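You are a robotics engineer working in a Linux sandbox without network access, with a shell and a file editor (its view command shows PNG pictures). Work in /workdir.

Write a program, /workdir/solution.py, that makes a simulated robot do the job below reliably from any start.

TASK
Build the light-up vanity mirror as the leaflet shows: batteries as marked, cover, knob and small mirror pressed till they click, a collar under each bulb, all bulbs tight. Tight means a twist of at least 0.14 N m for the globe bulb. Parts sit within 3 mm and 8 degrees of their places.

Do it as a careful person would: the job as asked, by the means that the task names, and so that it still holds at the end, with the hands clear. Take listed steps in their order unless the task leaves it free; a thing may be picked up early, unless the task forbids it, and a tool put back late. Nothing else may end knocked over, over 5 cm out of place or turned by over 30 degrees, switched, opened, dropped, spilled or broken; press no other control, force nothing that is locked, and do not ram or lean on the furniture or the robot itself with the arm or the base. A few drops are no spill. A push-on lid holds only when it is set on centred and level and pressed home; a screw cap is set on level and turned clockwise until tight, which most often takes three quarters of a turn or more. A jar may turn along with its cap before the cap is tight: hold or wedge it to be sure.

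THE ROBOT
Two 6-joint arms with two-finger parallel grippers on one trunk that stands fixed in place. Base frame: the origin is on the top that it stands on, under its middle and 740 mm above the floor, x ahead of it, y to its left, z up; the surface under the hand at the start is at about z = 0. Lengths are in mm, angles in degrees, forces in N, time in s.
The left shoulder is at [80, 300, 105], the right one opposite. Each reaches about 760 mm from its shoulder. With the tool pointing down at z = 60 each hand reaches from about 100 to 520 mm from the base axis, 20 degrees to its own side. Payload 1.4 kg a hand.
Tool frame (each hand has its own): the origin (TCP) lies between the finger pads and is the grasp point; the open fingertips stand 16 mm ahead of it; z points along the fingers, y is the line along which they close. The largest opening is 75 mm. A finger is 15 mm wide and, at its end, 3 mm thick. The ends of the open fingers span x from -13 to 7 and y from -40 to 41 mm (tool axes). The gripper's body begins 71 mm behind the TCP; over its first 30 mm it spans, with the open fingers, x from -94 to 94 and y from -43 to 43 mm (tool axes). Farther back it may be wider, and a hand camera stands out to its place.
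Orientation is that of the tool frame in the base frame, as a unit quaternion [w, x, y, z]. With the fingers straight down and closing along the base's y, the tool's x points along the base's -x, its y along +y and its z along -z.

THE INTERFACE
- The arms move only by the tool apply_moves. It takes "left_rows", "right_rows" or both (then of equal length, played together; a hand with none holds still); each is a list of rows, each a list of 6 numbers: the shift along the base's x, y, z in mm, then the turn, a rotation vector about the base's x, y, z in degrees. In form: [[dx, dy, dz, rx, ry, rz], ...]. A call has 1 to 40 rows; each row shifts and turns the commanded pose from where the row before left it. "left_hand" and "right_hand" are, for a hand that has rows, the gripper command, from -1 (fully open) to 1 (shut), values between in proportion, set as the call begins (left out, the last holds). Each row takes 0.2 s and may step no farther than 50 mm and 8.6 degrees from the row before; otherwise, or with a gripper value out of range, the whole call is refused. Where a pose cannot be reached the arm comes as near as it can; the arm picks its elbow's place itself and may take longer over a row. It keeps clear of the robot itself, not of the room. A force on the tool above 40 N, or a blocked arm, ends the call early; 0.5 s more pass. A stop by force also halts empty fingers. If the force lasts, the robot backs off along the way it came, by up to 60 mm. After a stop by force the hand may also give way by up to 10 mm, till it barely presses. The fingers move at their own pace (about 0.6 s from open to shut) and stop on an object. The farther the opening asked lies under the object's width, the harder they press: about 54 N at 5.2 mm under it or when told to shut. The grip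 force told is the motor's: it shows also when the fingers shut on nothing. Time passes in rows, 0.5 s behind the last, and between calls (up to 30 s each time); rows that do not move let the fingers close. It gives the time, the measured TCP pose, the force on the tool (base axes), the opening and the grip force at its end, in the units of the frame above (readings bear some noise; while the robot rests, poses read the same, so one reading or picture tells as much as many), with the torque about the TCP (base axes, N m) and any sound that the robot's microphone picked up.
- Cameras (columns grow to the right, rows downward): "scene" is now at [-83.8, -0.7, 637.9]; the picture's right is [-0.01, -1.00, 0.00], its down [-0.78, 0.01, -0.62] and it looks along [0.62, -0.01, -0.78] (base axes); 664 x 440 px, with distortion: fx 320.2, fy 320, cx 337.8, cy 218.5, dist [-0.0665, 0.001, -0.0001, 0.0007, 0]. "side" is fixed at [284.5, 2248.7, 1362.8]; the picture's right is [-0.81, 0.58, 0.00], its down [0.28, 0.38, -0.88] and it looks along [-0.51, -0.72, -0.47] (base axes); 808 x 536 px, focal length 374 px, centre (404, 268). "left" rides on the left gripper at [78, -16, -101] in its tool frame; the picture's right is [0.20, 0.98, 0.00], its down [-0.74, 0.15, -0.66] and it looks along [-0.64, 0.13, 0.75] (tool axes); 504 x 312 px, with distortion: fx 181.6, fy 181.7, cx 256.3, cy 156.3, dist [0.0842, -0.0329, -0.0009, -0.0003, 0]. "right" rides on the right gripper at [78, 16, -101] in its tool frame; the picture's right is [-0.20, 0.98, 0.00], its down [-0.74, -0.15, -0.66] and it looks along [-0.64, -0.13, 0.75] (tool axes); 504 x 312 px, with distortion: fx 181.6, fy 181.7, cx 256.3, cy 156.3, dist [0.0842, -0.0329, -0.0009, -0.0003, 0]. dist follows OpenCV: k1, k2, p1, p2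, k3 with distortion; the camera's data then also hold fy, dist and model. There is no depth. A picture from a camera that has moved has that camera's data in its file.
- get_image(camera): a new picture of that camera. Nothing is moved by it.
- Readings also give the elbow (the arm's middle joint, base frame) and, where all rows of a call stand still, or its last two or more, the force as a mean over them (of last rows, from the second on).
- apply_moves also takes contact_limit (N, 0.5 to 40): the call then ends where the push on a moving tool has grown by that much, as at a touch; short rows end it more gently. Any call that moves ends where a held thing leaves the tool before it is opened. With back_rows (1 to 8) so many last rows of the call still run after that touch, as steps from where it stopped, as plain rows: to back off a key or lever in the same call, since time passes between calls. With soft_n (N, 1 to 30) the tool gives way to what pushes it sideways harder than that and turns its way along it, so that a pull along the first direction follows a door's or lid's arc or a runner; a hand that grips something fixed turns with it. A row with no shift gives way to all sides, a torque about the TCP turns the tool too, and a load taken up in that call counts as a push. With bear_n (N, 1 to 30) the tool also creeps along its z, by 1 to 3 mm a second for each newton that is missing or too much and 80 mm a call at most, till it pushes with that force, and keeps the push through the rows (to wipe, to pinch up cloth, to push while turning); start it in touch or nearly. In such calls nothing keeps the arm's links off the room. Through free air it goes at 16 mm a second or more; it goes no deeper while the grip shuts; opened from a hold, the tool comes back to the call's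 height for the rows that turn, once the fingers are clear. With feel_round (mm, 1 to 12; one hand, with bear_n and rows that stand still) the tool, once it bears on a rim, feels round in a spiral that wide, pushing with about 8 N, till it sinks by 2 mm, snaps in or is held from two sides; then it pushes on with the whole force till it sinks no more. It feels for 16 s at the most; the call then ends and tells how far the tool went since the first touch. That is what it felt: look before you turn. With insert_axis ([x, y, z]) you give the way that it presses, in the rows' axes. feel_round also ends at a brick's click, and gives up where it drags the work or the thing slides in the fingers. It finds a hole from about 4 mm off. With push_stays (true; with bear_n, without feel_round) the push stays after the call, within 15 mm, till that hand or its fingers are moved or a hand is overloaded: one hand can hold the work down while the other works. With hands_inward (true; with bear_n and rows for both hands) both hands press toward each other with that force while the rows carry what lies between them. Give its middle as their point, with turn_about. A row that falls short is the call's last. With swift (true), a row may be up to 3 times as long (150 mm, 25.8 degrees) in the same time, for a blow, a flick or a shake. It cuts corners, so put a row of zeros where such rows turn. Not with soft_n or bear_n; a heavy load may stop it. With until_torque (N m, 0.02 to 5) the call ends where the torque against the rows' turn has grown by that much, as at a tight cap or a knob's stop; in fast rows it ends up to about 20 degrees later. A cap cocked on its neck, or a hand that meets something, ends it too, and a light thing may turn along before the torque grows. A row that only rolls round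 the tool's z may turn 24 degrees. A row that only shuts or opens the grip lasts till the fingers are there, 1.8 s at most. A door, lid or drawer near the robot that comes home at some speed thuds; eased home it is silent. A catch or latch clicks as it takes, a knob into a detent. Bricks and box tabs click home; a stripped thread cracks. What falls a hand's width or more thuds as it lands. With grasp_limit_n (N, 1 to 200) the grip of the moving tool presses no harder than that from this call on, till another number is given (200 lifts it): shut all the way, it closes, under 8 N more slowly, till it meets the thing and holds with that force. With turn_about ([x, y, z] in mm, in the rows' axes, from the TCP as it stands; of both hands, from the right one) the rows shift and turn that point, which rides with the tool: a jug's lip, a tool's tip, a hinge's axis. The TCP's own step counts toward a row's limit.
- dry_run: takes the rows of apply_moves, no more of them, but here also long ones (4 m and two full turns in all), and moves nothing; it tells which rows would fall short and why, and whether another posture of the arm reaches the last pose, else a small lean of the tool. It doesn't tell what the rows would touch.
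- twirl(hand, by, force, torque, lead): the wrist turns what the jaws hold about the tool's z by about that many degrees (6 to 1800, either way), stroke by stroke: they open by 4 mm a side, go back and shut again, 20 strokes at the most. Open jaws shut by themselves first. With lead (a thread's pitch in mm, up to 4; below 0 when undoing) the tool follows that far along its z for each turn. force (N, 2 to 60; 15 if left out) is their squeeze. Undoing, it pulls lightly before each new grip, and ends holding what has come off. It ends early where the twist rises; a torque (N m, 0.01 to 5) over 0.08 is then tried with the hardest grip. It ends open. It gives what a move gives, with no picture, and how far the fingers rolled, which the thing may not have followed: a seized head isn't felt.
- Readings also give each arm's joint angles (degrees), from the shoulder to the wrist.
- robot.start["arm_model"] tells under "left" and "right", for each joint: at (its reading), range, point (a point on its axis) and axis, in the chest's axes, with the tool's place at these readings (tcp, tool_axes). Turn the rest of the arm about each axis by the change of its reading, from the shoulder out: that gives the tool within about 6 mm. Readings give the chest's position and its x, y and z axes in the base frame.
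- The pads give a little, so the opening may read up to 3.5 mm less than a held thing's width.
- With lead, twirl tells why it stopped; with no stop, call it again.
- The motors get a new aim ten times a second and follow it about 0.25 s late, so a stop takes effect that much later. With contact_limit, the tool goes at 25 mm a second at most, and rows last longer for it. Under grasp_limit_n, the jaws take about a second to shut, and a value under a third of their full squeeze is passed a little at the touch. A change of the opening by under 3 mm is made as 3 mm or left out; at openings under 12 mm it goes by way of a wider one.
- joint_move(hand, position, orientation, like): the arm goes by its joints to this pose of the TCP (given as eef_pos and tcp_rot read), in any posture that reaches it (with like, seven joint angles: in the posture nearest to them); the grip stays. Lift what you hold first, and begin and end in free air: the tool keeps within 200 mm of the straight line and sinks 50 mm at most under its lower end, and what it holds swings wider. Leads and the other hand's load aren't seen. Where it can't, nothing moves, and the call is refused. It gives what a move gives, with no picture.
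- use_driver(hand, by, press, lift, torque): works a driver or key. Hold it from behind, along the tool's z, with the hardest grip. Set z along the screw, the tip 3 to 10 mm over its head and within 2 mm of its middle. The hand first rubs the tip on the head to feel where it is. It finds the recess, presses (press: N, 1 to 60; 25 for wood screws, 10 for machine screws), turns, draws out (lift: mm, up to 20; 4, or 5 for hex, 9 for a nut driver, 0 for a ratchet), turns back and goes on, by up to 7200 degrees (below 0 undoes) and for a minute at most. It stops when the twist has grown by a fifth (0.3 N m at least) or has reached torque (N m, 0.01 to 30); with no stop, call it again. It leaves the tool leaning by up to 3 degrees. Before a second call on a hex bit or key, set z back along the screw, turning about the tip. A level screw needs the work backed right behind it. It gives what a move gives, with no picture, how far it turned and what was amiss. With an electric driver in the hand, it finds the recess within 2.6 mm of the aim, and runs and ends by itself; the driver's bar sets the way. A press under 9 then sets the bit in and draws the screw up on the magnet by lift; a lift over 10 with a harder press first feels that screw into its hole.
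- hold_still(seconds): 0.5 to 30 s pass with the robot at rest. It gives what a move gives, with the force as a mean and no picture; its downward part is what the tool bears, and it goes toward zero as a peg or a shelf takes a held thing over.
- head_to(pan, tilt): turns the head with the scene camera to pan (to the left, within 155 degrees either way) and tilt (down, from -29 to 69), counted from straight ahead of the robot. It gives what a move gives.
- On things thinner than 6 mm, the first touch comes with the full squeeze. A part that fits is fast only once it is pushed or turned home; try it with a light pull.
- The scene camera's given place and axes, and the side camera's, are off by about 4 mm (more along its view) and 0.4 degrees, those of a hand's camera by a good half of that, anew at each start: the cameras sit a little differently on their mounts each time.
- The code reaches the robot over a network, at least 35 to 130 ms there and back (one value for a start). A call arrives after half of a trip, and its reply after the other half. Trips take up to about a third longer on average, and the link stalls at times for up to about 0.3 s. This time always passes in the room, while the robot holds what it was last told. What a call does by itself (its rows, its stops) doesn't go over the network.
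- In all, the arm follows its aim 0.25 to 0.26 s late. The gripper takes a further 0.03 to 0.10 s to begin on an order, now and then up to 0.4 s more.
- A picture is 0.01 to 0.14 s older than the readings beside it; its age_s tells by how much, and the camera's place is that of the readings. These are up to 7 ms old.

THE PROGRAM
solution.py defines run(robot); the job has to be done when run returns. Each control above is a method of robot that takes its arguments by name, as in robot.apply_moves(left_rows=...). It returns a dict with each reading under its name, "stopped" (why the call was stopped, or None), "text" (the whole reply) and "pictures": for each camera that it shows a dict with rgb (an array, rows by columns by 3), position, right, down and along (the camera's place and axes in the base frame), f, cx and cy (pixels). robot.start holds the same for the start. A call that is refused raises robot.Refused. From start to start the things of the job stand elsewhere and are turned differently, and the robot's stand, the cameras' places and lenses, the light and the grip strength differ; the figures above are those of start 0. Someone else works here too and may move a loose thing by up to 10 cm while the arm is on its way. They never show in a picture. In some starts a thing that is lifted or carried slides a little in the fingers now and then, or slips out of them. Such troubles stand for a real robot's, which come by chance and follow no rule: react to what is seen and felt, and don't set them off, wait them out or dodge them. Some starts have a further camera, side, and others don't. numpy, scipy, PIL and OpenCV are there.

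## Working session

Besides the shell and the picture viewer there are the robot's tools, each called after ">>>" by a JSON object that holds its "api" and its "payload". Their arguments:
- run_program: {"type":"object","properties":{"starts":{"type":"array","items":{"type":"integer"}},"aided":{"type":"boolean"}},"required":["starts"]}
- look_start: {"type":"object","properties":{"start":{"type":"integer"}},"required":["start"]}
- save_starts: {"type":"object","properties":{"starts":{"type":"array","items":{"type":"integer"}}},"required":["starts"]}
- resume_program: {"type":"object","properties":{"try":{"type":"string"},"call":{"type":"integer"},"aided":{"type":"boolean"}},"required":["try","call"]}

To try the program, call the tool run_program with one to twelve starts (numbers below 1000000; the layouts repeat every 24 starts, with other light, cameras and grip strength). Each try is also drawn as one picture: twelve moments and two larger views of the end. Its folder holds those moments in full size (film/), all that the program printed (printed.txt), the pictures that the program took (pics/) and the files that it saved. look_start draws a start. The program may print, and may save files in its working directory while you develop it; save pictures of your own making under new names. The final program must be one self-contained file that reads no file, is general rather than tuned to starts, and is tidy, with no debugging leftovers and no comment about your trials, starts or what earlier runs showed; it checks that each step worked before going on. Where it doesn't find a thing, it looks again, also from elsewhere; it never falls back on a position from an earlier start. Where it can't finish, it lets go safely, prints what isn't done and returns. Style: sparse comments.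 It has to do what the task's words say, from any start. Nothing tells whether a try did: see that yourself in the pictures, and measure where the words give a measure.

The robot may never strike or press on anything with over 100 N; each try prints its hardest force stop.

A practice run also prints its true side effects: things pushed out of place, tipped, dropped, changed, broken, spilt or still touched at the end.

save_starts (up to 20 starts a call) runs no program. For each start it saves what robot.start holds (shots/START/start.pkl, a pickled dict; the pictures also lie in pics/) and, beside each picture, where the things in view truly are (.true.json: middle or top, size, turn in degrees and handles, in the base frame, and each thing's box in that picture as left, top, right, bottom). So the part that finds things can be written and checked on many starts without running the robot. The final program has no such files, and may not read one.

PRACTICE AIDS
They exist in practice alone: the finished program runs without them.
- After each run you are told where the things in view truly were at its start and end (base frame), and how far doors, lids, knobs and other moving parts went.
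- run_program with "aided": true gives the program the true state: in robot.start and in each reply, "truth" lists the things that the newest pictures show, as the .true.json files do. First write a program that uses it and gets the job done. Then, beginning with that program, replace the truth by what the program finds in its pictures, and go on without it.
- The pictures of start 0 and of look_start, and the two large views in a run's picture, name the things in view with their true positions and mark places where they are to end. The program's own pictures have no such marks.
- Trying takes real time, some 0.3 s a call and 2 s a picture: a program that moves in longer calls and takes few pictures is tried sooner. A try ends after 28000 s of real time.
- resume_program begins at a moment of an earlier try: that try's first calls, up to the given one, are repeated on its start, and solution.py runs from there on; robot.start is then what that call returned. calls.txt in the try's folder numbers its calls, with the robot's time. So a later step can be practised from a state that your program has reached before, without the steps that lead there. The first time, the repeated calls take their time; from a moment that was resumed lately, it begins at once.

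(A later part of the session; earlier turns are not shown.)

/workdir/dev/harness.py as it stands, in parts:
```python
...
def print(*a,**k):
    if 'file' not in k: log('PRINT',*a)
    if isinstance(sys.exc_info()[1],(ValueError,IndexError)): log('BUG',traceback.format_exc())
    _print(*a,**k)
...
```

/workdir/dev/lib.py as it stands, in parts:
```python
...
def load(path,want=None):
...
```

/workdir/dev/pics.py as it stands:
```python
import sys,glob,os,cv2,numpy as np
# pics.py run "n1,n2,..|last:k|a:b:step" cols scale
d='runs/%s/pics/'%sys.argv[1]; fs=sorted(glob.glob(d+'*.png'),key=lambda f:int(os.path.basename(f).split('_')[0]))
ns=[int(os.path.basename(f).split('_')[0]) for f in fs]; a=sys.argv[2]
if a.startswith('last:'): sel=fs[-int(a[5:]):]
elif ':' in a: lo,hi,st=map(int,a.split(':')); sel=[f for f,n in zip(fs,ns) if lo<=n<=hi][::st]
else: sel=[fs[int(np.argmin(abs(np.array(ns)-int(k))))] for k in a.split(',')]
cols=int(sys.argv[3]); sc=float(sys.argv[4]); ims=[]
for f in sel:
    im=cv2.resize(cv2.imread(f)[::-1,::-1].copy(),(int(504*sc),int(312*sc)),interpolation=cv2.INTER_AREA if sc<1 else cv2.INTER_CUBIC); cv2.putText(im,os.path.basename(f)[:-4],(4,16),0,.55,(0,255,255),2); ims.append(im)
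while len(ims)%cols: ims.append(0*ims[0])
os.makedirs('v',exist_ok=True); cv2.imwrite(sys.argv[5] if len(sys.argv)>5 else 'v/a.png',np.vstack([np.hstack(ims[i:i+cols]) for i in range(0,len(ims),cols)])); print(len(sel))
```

View /workdir/v/a.png

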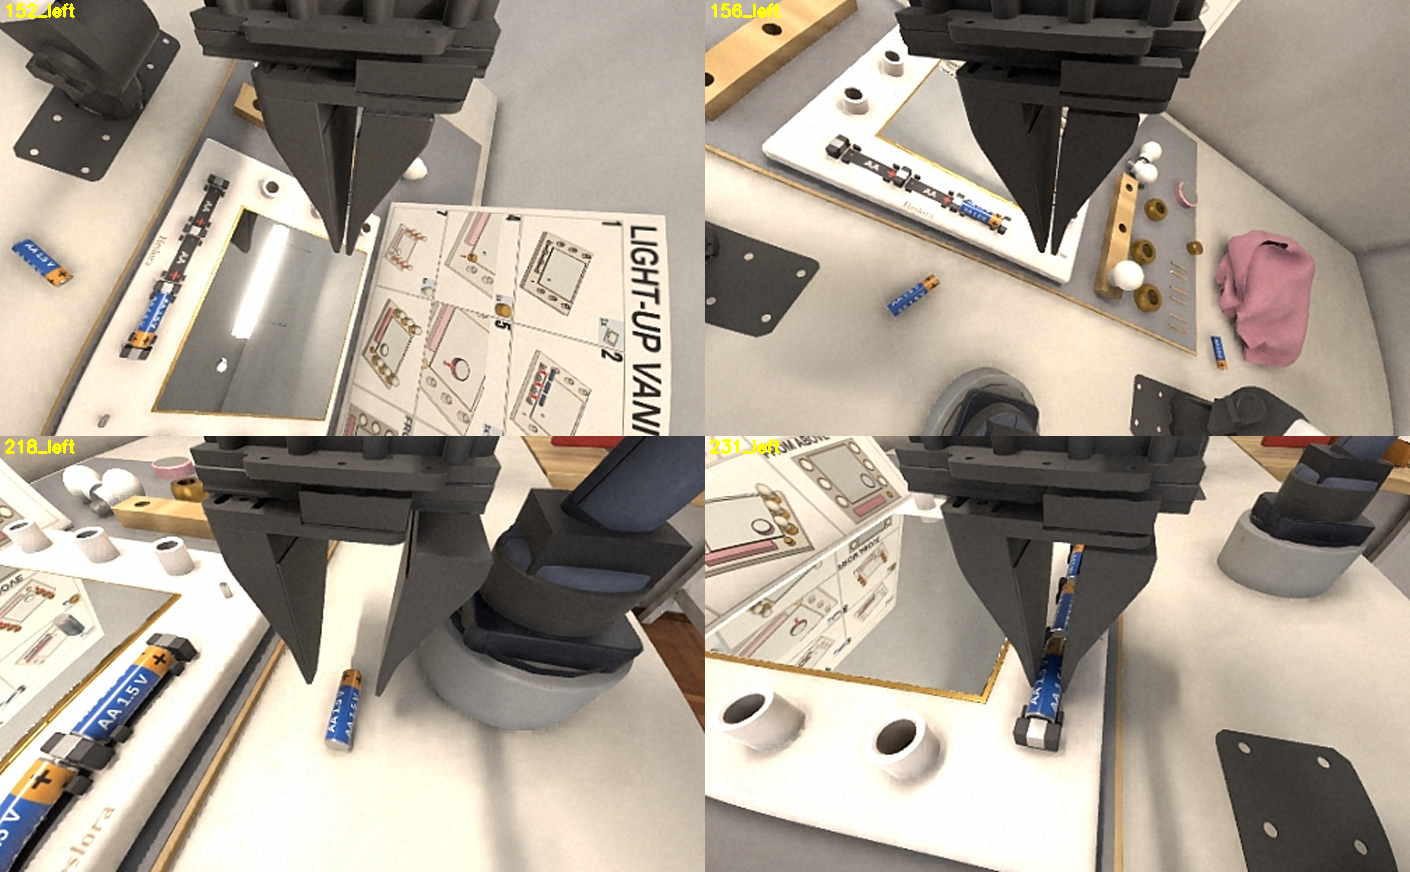

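View /workdir/v/b86.png

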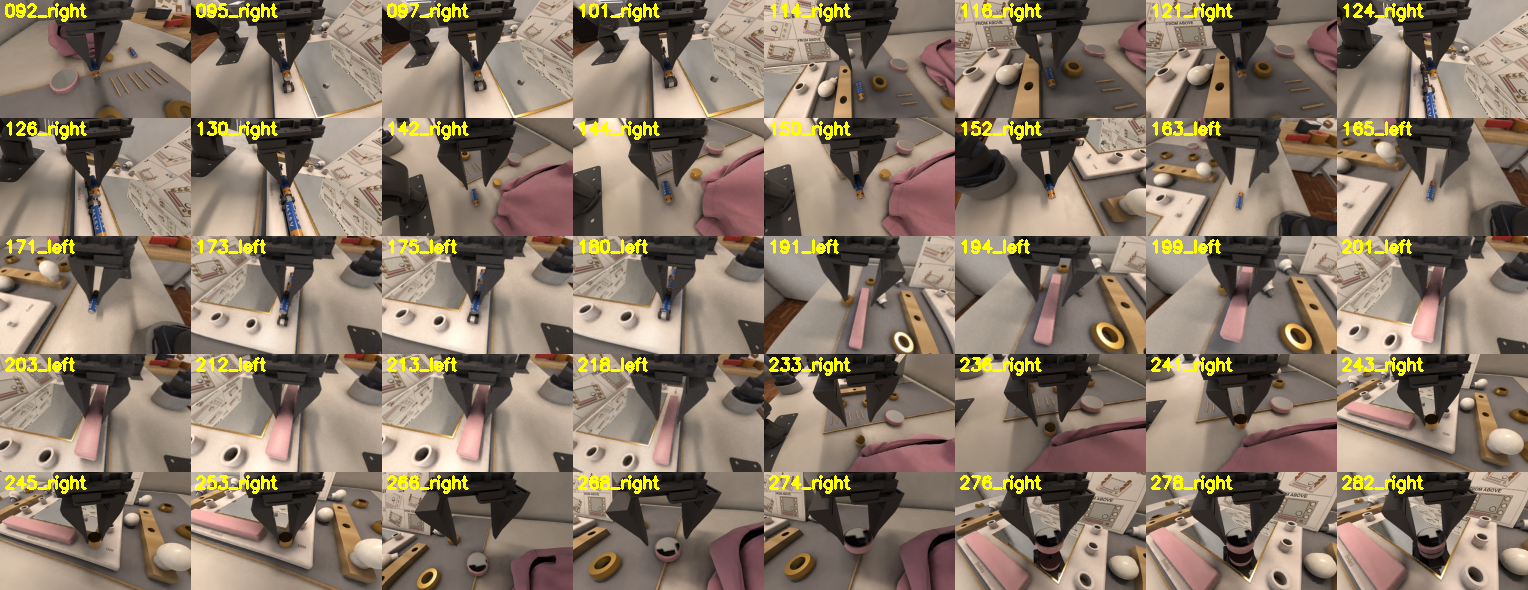

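View /workdir/v/b87.png

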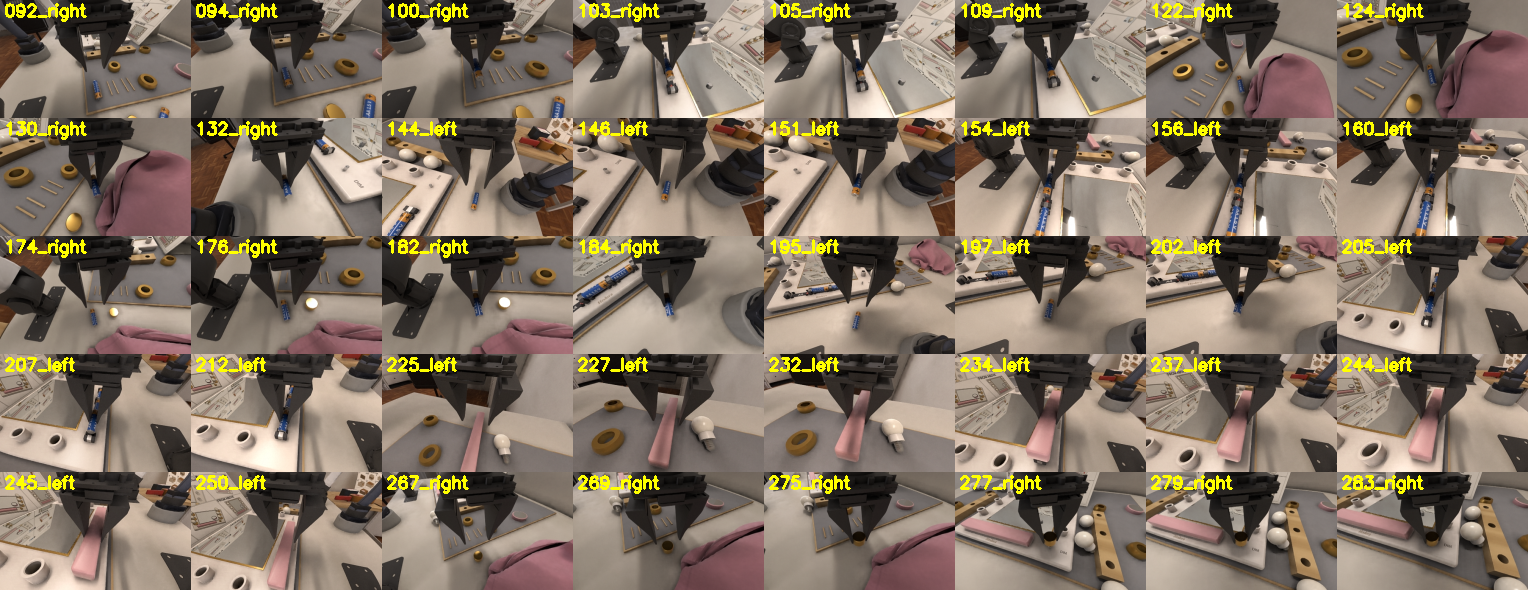

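View /workdir/v/b92.png

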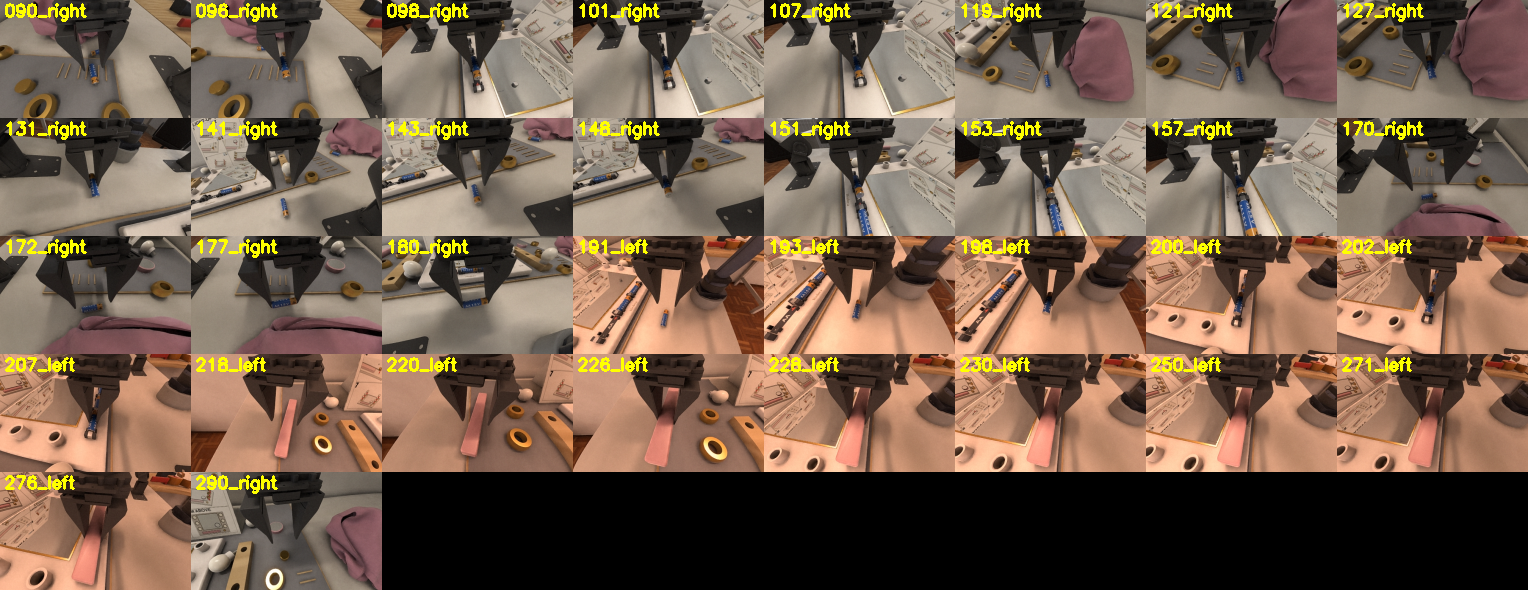

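>>> {"api": "run_program", "payload": {"starts": [143,138,96,112]}}

```text
start 143: the program ran to its end; ended at 2251 s after 1116 calls; force stops 0; side effects: none; picture: runs/050_start143/film.png
truly, at the start (base frame, mm): bulb collar middle [58.0, 744.0, 9.0], turned -106.0 degrees; bulb collar middle [461.0, 849.0, 17.0], turned -84.0 degrees; bulb collar middle [316.0, 835.0, 17.0], turned -179.0 degrees; bulb collar middle [170.0, 193.0, 17.0], turned 175.0 degrees; bulb collar middle [285.0, 202.0, 17.0], turned -90.0 degrees; bulb collar middle [493.0, 253.0, 17.0], turned -11.0 degrees; globe bulb middle [132.0, 876.0, 17.0], turned -73.0 degrees; globe bulb middle [380.0, 905.0, 25.0], turned 165.0 degrees; globe bulb middle [472.0, 788.0, 25.0], turned 50.0 degrees; globe bulb middle [492.0, 193.0, 25.0], turned 89.0 degrees; globe bulb middle [425.0, 170.0, 25.0], turned -166.0 degrees; globe bulb middle [408.0, 252.0, 25.0], turned 73.0 degrees; battery middle [320.0, 127.0, 15.0], turned 84.0 degrees; battery middle [253.0, 86.0, 15.0], turned 84.0 degrees; battery middle [337.0, 60.0, 11.0], turned 117.0 degrees; battery cover middle [250.0, 926.0, 18.0], turned -89.0 degrees
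truly, at the end (base frame, mm): bulb collar middle [321.0, 382.0, 39.0], turned -77.0 degrees; bulb collar middle [251.0, 382.0, 39.0], turned -87.0 degrees; bulb collar middle [250.0, 657.0, 39.0], turned 108.0 degrees; bulb collar middle [391.0, 382.0, 39.0], turned -95.0 degrees; bulb collar middle [392.0, 657.0, 39.0], turned -121.0 degrees; bulb collar middle [322.0, 658.0, 39.0], turned 33.0 degrees; globe bulb middle [250.0, 658.0, 65.0], turned -71.0 degrees; globe bulb middle [250.0, 382.0, 65.0], turned 170.0 degrees; globe bulb middle [321.0, 382.0, 65.0], turned 148.0 degrees; globe bulb middle [321.0, 658.0, 65.0], turned -88.0 degrees; globe bulb middle [392.0, 382.0, 65.0], turned -117.0 degrees; globe bulb middle [392.0, 658.0, 65.0], turned -68.0 degrees; battery cover middle [195.0, 552.0, 40.0], turned -89.0 degrees; dimmer knob middle [195.0, 405.0, 39.0], turned 136.0 degrees; magnifying mirror middle [273.0, 458.0, 40.0], turned -102.0 degrees; mirror frame middle [295.0, 520.0, 29.0], turned -90.0 degrees
trying again: no collar could be taken
trying again: the collar lies otherwise
trying again: no collar could be taken
trying again: the bulb lies otherwise
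the mirror is built

start 138: the program ran to its end; ended at 1677 s after 836 calls; force stops 0; side effects: none; picture: runs/050_start138/film.png
truly, at the start (base frame, mm): bulb collar middle [67.0, 759.0, 9.0], turned 116.0 degrees; bulb collar middle [280.0, 806.0, 17.0], turned -141.0 degrees; bulb collar middle [465.0, 819.0, 17.0], turned 179.0 degrees; bulb collar middle [178.0, 219.0, 17.0], turned -171.0 degrees; bulb collar middle [329.0, 67.0, 14.0], turned -13.0 degrees; bulb collar middle [505.0, 163.0, 17.0], turned -82.0 degrees; globe bulb middle [58.0, 911.0, 17.0], turned -14.0 degrees; globe bulb middle [410.0, 863.0, 25.0], turned -6.0 degrees; globe bulb middle [409.0, 789.0, 24.0], turned -27.0 degrees; globe bulb middle [468.0, 253.0, 25.0], turned -82.0 degrees; globe bulb middle [369.0, 280.0, 44.0], turned -101.0 degrees; globe bulb middle [388.0, 195.0, 25.0], turned -107.0 degrees; battery middle [173.0, 85.0, 15.0], turned 37.0 degrees; battery middle [323.0, 210.0, 15.0], turned 88.0 degrees; battery middle [327.0, 144.0, 15.0], turned -6.0 degrees; battery cover middle [389.0, 928.0, 18.0], turned -177.0 degrees
truly, at the end (base frame, mm): bulb collar middle [391.0, 382.0, 39.0], turned 87.0 degrees; bulb collar middle [250.0, 657.0, 39.0], turned 112.0 degrees; bulb collar middle [552.0, 815.0, 17.0], turned 174.0 degrees; bulb collar middle [392.0, 657.0, 39.0], turned -147.0 degrees; bulb collar middle [321.0, 382.0, 39.0], turned -14.0 degrees; bulb collar middle [320.0, 658.0, 39.0], turned 127.0 degrees; globe bulb middle [58.0, 911.0, 17.0], turned -14.0 degrees; globe bulb middle [409.0, 789.0, 24.0], turned -27.0 degrees; globe bulb middle [468.0, 253.0, 25.0], turned -82.0 degrees; globe bulb middle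 [369.0, 280.0, 44.0], turned -101.0 degrees; globe bulb middle [388.0, 195.0, 25.0], turned -107.0 degrees; battery cover middle [195.0, 552.0, 40.0], turned -90.0 degrees; dimmer knob middle [195.0, 405.0, 39.0], turned 127.0 degrees; magnifying mirror middle [273.0, 458.0, 40.0], turned -107.0 degrees; mirror frame middle [295.0, 520.0, 29.0], turned -90.0 degrees; craft board middle [400.0, 520.0, 15.0], turned -90.0 degrees
trying again: no cover could be taken
trying again: no cover could be taken
trying again: no cover could be taken
trying again: no collar could be taken
trying again: no collar could be taken
trying again: no collar could be taken
trying again: the collar is out of reach
trying again: the collar is out of reach
trying again: the collar is out of reach
trying again: the collar is out of reach
trying again: the collar is out of reach
trying again: the collar is out of reach
trying again: the collar is out of reach
trying again: the collar is out of reach
trying again: the collar is out of reach
trying again: the collar is out of reach
trying again: the collar is out of reach
trying again: the collar is out of reach
trying again: the collar is out of reach
trying again: the collar is out of reach
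trying again: the collar is out of reach
trying again: the collar is out of reach
trying again: the collar is out of reach
trying again: the collar is out of reach
trying again: the collar is out of reach
trying again: the collar is gone
trying again: no collar could be taken
trying again: the collar is out of reach
trying again: the collar is out of reach
trying again: the collar is out of reach
trying again: the collar is out of reach
trying again: the collar is out of reach
trying again: the collar is out of reach
trying again: the collar is out of reach
trying again: the collar is out of reach
the collar could not be fitted; not fitted: collar, bulb, bulb, bulb, bulb, bulb, bulb

start 96: the program ran to its end; ended at 2093 s after 1063 calls; force stops 0; side effects: none; picture: runs/050_start96/film.png
truly, at the start (base frame, mm): bulb collar middle [307.0, 410.0, 17.0], turned -89.0 degrees; bulb collar middle [408.0, 375.0, 17.0], turned -135.0 degrees; bulb collar middle [345.0, -224.0, 17.0], turned -96.0 degrees; bulb collar middle [420.0, -248.0, 17.0], turned -90.0 degrees; globe bulb middle [478.0, 317.0, 25.0], turned -104.0 degrees; globe bulb middle [420.0, 310.0, 44.0], turned -90.0 degrees; globe bulb middle [450.0, -377.0, 21.0], turned -100.0 degrees; globe bulb middle [502.0, -255.0, 25.0], turned -39.0 degrees; globe bulb middle [420.0, -170.0, 44.0], turned -90.0 degrees; battery middle [322.0, -402.0, 7.0], turned 29.0 degrees; battery cover middle [393.0, 493.0, 18.0], turned 3.0 degrees; dimmer knob middle [384.0, -323.0, 16.0], turned -90.0 degrees; magnifying mirror middle [524.0, -365.0, 15.0], turned -158.0 degrees; mirror frame middle [345.0, 70.0, 29.0], turned -90.0 degrees; craft board middle [450.0, 70.0, 15.0],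 turned -90.0 degrees; pink pyjama shorts middle [376.0, -534.0, 34.0], its own corners (two of the hem, then the upper outer ends) [[386.0, -488.0, 1.0], [257.0, -497.0, 1.0], [258.0, -601.0, 5.0], [406.0, -627.0, 2.0]], the middle of its top edge [300.0, -554.0, 1.0], 18% lying open
truly, at the end (base frame, mm): bulb collar middle [370.0, 208.0, 39.0], turned 44.0 degrees; bulb collar middle [300.0, 209.0, 39.0], turned 135.0 degrees; bulb collar middle [298.0, -68.0, 39.0], turned 4.0 degrees; bulb collar middle [369.0, -68.0, 39.0], turned 15.0 degrees; globe bulb middle [371.0, 208.0, 65.0], turned 70.0 degrees; globe bulb middle [300.0, 208.0, 65.0], turned -177.0 degrees; globe bulb middle [299.0, -68.0, 65.0], turned -146.0 degrees; globe bulb middle [370.0, -68.0, 65.0], turned -107.0 degrees; battery cover middle [244.0, 102.0, 40.0], turned -90.0 degrees; dimmer knob middle [244.0, -45.0, 39.0], turned -59.0 degrees; magnifying mirror middle [322.0, 8.0, 40.0], turned -109.0 degrees; pink pyjama shorts middle [376.0, -534.0, 34.0], its own corners (two of the hem, then the upper outer ends) [[386.0, -488.0, 1.0], [257.0, -497.0, 1.0], [258.0, -601.0, 5.0], [406.0, -627.0, 2.0]], the middle of its top edge [300.0, -554.0, 1.0], 18% lying open; mirror frame middle [344.0, 70.0, 29.0], turned -90.0 degrees
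trying again: out of reach
the mirror is built

start 112: the program ran to its end; ended at 2452 s after 1173 calls; force stops 0; side effects: none; picture: runs/050_start112/film.png
truly, at the start (base frame, mm): bulb collar middle [380.0, 374.0, 17.0], turned -66.0 degrees; bulb collar middle [476.0, 414.0, 17.0], turned -171.0 degrees; bulb collar middle [335.0, -248.0, 17.0], turned -90.0 degrees; bulb collar middle [400.0, -262.0, 17.0], turned -144.0 degrees; globe bulb middle [327.0, 348.0, 24.0], turned 13.0 degrees; globe bulb middle [481.0, 329.0, 25.0], turned -155.0 degrees; globe bulb middle [321.0, -128.0, 25.0], turned 168.0 degrees; globe bulb middle [514.0, -274.0, 25.0], turned -89.0 degrees; globe bulb middle [535.0, -178.0, 25.0], turned 127.0 degrees; battery middle [371.0, -357.0, 15.0], turned 64.0 degrees; battery cover middle [338.0, 507.0, 18.0], turned 28.0 degrees; dimmer knob middle [283.0, -384.0, 8.0], turned -13.0 degrees; magnifying mirror middle [543.0, -345.0, 15.0], turned -155.0 degrees; mirror frame middle [345.0, 70.0, 29.0], turned -90.0 degrees; craft board middle [450.0, 70.0, 15.0], turned -90.0 degrees; pink pyjama shorts middle [376.0, -534.0, 34.0], its own corners (two of the hem, then the upper outer ends) [[386.0, -488.0, 1.0], [257.0, -497.0, 1.0], [258.0, -601.0, 5.0], [406.0, -627.0, 2.0]], the middle of its top edge [300.0, -554.0, 1.0], 18% lying open
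truly, at the end (base frame, mm): bulb collar middle [371.0, 207.0, 39.0], turned -150.0 degrees; bulb collar middle [442.0, 208.0, 39.0], turned 159.0 degrees; bulb collar middle [301.0, 209.0, 39.0], turned 125.0 degrees; bulb collar middle [441.0, -68.0, 39.0], turned -16.0 degrees; bulb collar middle [299.0, -68.0, 39.0], turned -116.0 degrees; globe bulb middle [300.0, 208.0, 65.0], turned 103.0 degrees; globe bulb middle [371.0, 208.0, 65.0], turned 130.0 degrees; globe bulb middle [442.0, 208.0, 65.0], turned 89.0 degrees; globe bulb middle [300.0, -68.0, 65.0], turned -136.0 degrees; globe bulb middle [371.0, -68.0, 65.0], turned -132.0 degrees; battery cover middle [245.0, 102.0, 40.0], turned -90.0 degrees; dimmer knob middle [245.0, -45.0, 39.0], turned -73.0 degrees; pink pyjama shorts middle [376.0, -534.0, 34.0], its own corners (two of the hem, then the upper outer ends) [[386.0, -488.0, 1.0], [257.0, -497.0, 1.0], [258.0, -601.0, 5.0], [406.0, -627.0, 2.0]], the middle of its top edge [300.0, -554.0, 1.0], 18% lying open; mirror frame middle [345.0, 70.0, 29.0], turned -90.0 degrees
trying again: no hold on the battery
trying again: the left arm was stopped: out of reach
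trying again: the left arm was stopped: out of reach
trying again: the collar lies otherwise
trying again: the bulb lies otherwise
trying again: the bulb lies otherwise
the mirror is built
```

```bash
cd /workdir; python dev/pics.py 050_start96 "last:24" 6 .5 v/b96.png; python dev/pics.py 050_start112 "last:24" 6 .5 v/b112.png; ls runs/050_start138/pics | grep png | sort -n | tr '\n' ' ' | sed 's/.png//g;s/_left/L/g;s/_right/R/g'; python dev/pics.py 050_start138 "520:720:1" 7 .45 v/a.png
```

```text
24
24
000L 000R 000_scene 008L 012L 015L 018L 021L 024L 026L 031R 034R 037R 039R 041R 044R 046R 049R 053L 055L 058L 060L 063L 066L 069L 072L 074L 079L 082L 087L 090L 092L 096L 109L 111L 117L 119L 121L 126L 140L 142L 147L 151L 161L 163L 168L 170L 172L 182L 196L 198L 214L 216L 218L 220L 222L 224L 240L 242L 244L 246L 248L 252L 255L 260L 262L 264L 268L 269L 275L 289L 292L 297L 299L 301L 310L 324L 326L 331L 334L 336L 344L 358L 360L 365L 367L 369L 373L 379L 383L 385L 390L 392L 394L 398L 404L 408L 410L 415L 418L 421L 427L 432L 436L 438L 443L 446L 448L 452L 457L 461L 463L 469L 472L 474L 478L 483L 489L 491L 493L 495L 498L 500L 502L 517L 519L 521L 523L 525L 529L 531L 535L 537L 541L 544L 546L 548L 550L 552L 554L 556L 558L 560L 562L 566L 570L 572L 576L 578L 582L 585L 591L 593L 597L 599L 601L 603L 605L 607L 609L 612L 614L 616L 618L 620L 623R 625R 627R 629R 633L 637L 639L 643L 645L 649L 651L 655L 657L 661L 663L 665L 668L 670L 672L 674L 676L 678L 680L 682L 685L 690L 692L 696L 698L 702L 704L 708L 710L 714L 716L 718L 720L 722L 725L 727L 729L 731L 733L 736L 738L 741R 743R 745R 747R 749R 753L 757L 759L 763L 765L 769L 771L 773L 775L 779L 781L 785L 787L 789L 792L 794L 796L 798L 800L 802L 804L 806L 809R 812L 819L 821L 825L 827L 831L 833L 839L 841L 845L 847L 849L 851L 853L 855L 857L 860L 862L 864L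 866L 868L 871R 873R 875R 877R 879R 881R 884L 890L 892L 76
```

View /workdir/v/a.png

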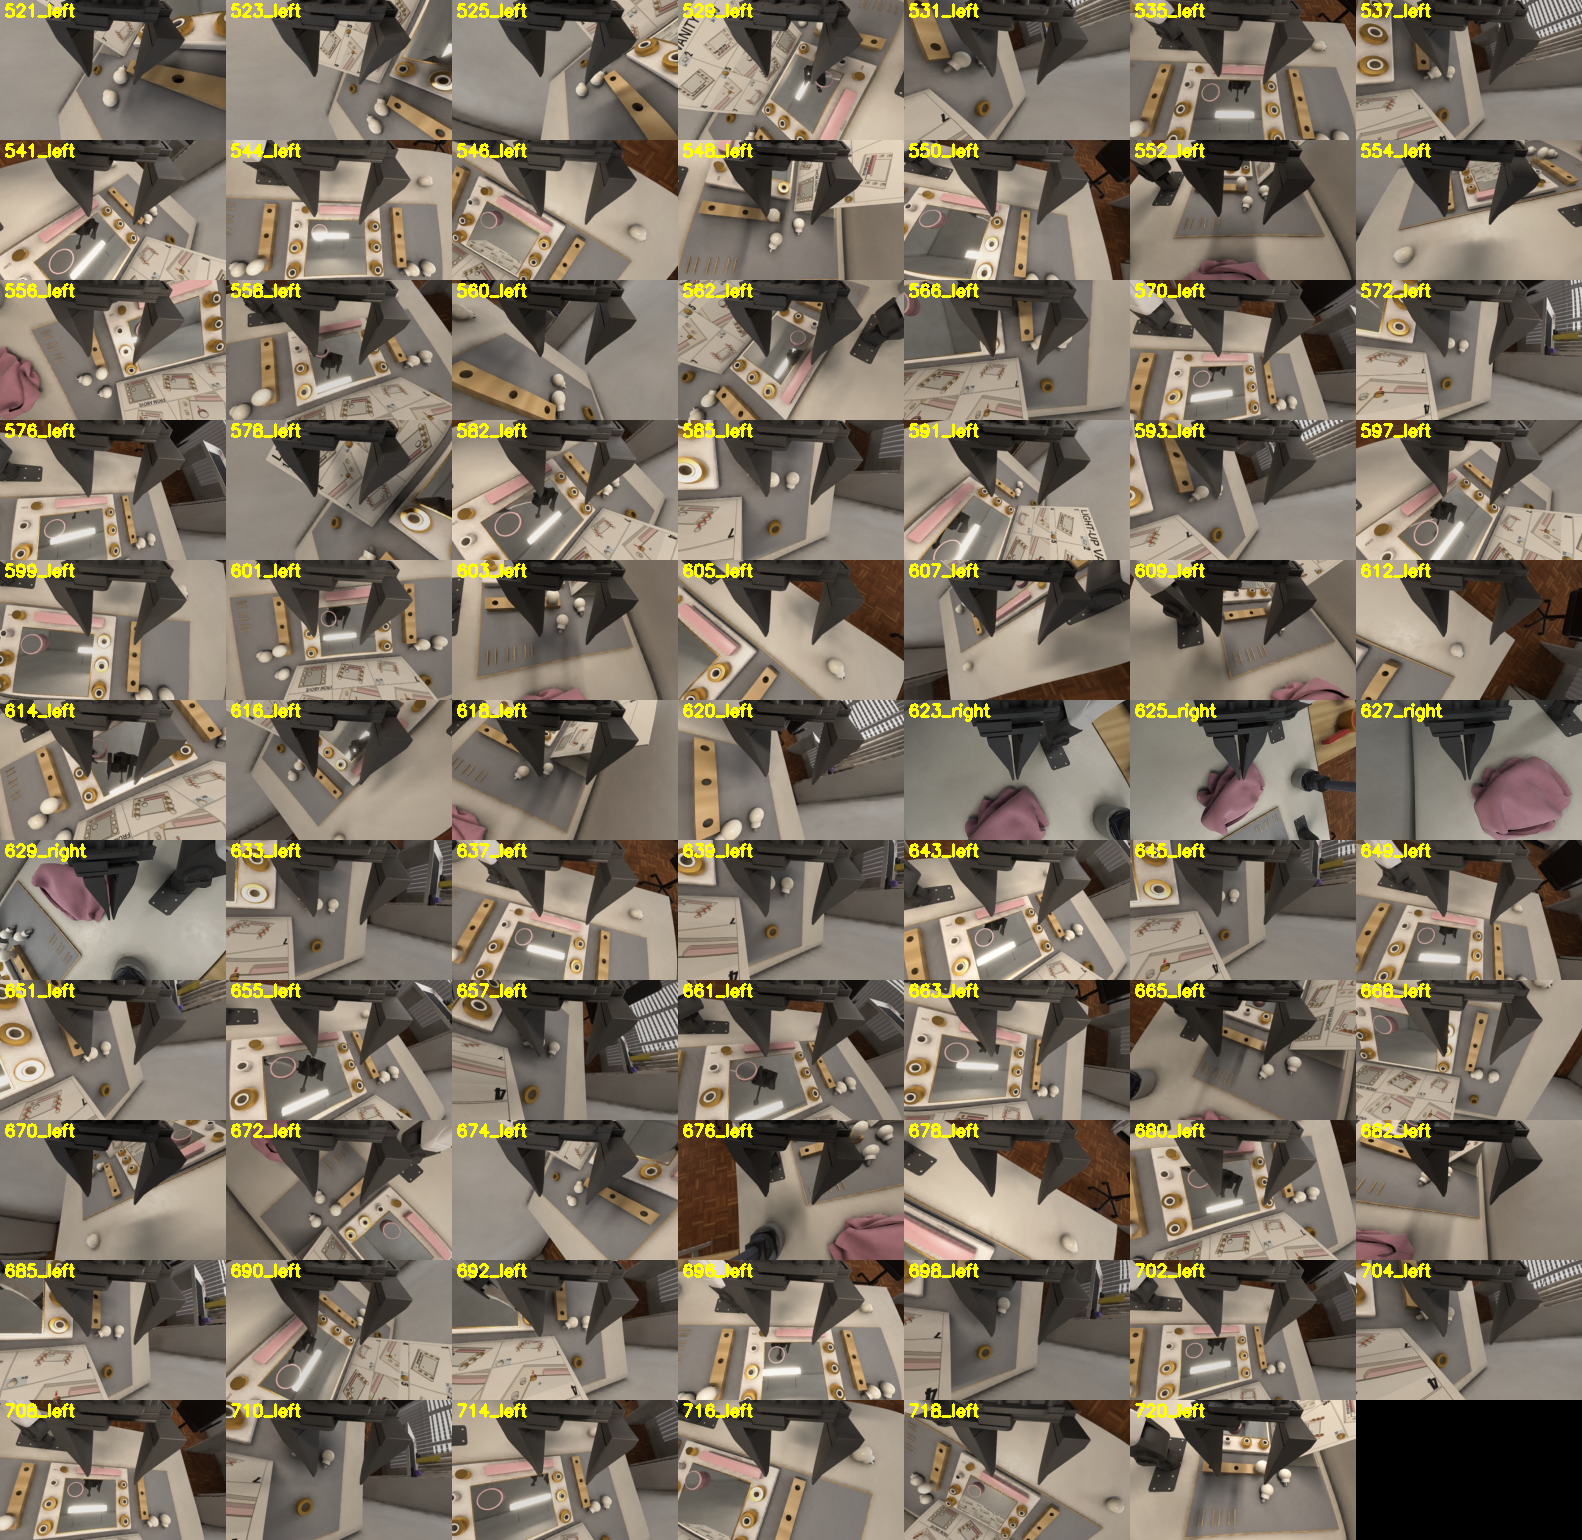

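View /workdir/v/b96.png

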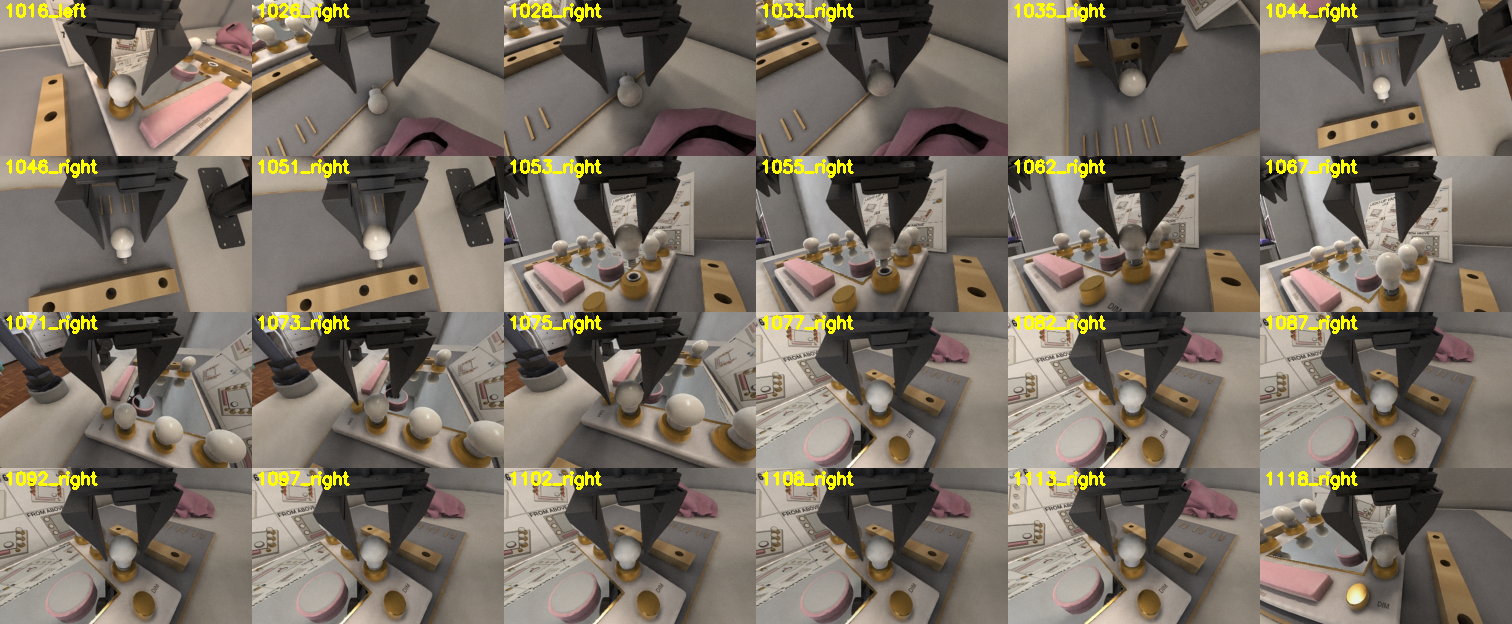

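View /workdir/v/b112.png

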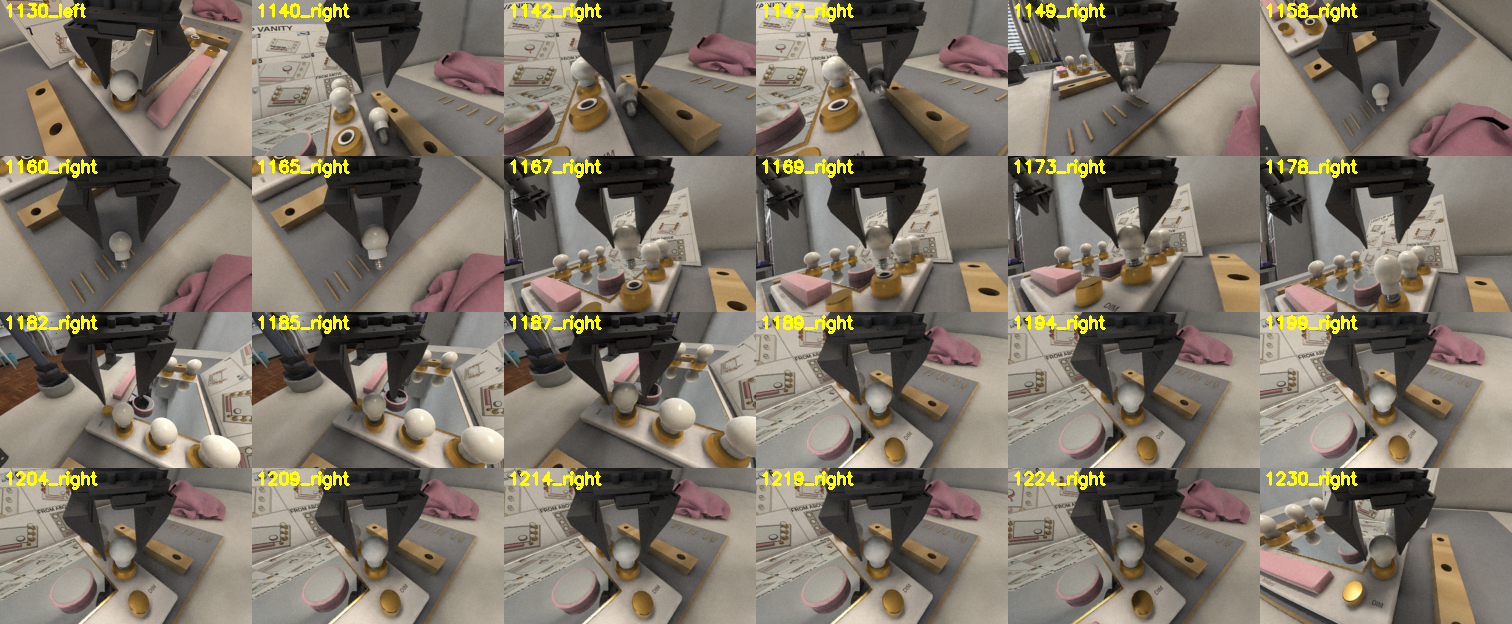

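```bash
cd /workdir && python dev/pics.py 050_start138 "489:525:1" 4 .8 v/a.png; python - <<'E'
import json,glob
for n in (491,493,495,498,500,502,517,519,521):
    f=glob.glob(f'/workdir/runs/050_start138/pics/{n:03d}_left.json')
    d=json.load(open(f[0])); print(n,{k:d[k] for k in d if k in('position','along','time','clock','t')})
E
sed -n 450,490p runs/050_start138/calls.txt | tr '\n' ';'; ls runs/050_start138/film
```

```text
12
491 {'position': [199.8, 745.3, 250.2], 'along': [-0.1095, 0.1127, -0.9876]}
493 {'position': [295.5, 790.9, 337.4], 'along': [-0.3419, 0.3683, -0.8645]}
495 {'position': [23.5, 752.6, 278.3], 'along': [0.2397, 0.2774, -0.9304]}
498 {'position': [50.6, 695.5, 240.3], 'along': [0.3886, 0.2089, -0.8974]}
500 {'position': [-91.1, 615.2, 265.2], 'along': [0.2678, 0.2785, -0.9223]}
502 {'position': [397.6, 731.8, 224.8], 'along': [-0.1811, 0.5436, -0.8195]}
517 {'position': [275.5, 500.0, 310.6], 'along': [0.1819, -0.3834, -0.9055]}
519 {'position': [362.6, 713.8, 269.7], 'along': [0.4044, -0.1194, -0.9068]}
521 {'position': [242.2, 812.1, 196.0], 'along': [0.7863, -0.0781, -0.613]}
450 785.1 s get_image;451 787.5 s apply_moves;452 787.8 s get_image;453 796.6 s apply_moves;454 796.7 s get_image;455 801.9 s apply_moves;456 802.7 s joint_move;457 810.0 s apply_moves;458 812.4 s apply_moves;459 813.4 s apply_moves;460 816.2 s apply_moves;461 818.4 s apply_moves;462 819.6 s apply_moves;463 820.6 s apply_moves;464 822.8 s apply_moves;465 823.6 s joint_move;466 824.4 s joint_move;467 827.9 s apply_moves;468 827.9 s get_image;469 831.2 s apply_moves;470 831.3 s get_image;471 833.5 s apply_moves;472 833.6 s get_image;473 836.0 s apply_moves;474 836.1 s get_image;475 838.6 s apply_moves;476 838.7 s get_image;477 843.4 s joint_move;478 844.2 s joint_move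;479 847.7 s apply_moves;480 847.8 s get_image;481 856.0 s apply_moves;482 856.1 s get_image;483 857.3 s joint_move;484 858.1 s joint_move;485 861.3 s apply_moves;486 861.4 s get_image;487 865.5 s apply_moves;488 865.6 s get_image;489 866.8 s joint_move;490 867.6 s joint_move;00_0s.png
01_58s.png
02_103s.png
03_182s.png
04_260s.png
05_413s.png
06_571s.png
07_828s.png
08_976s.png
09_1214s.png
10_1425s.png
11_1677s.png
```

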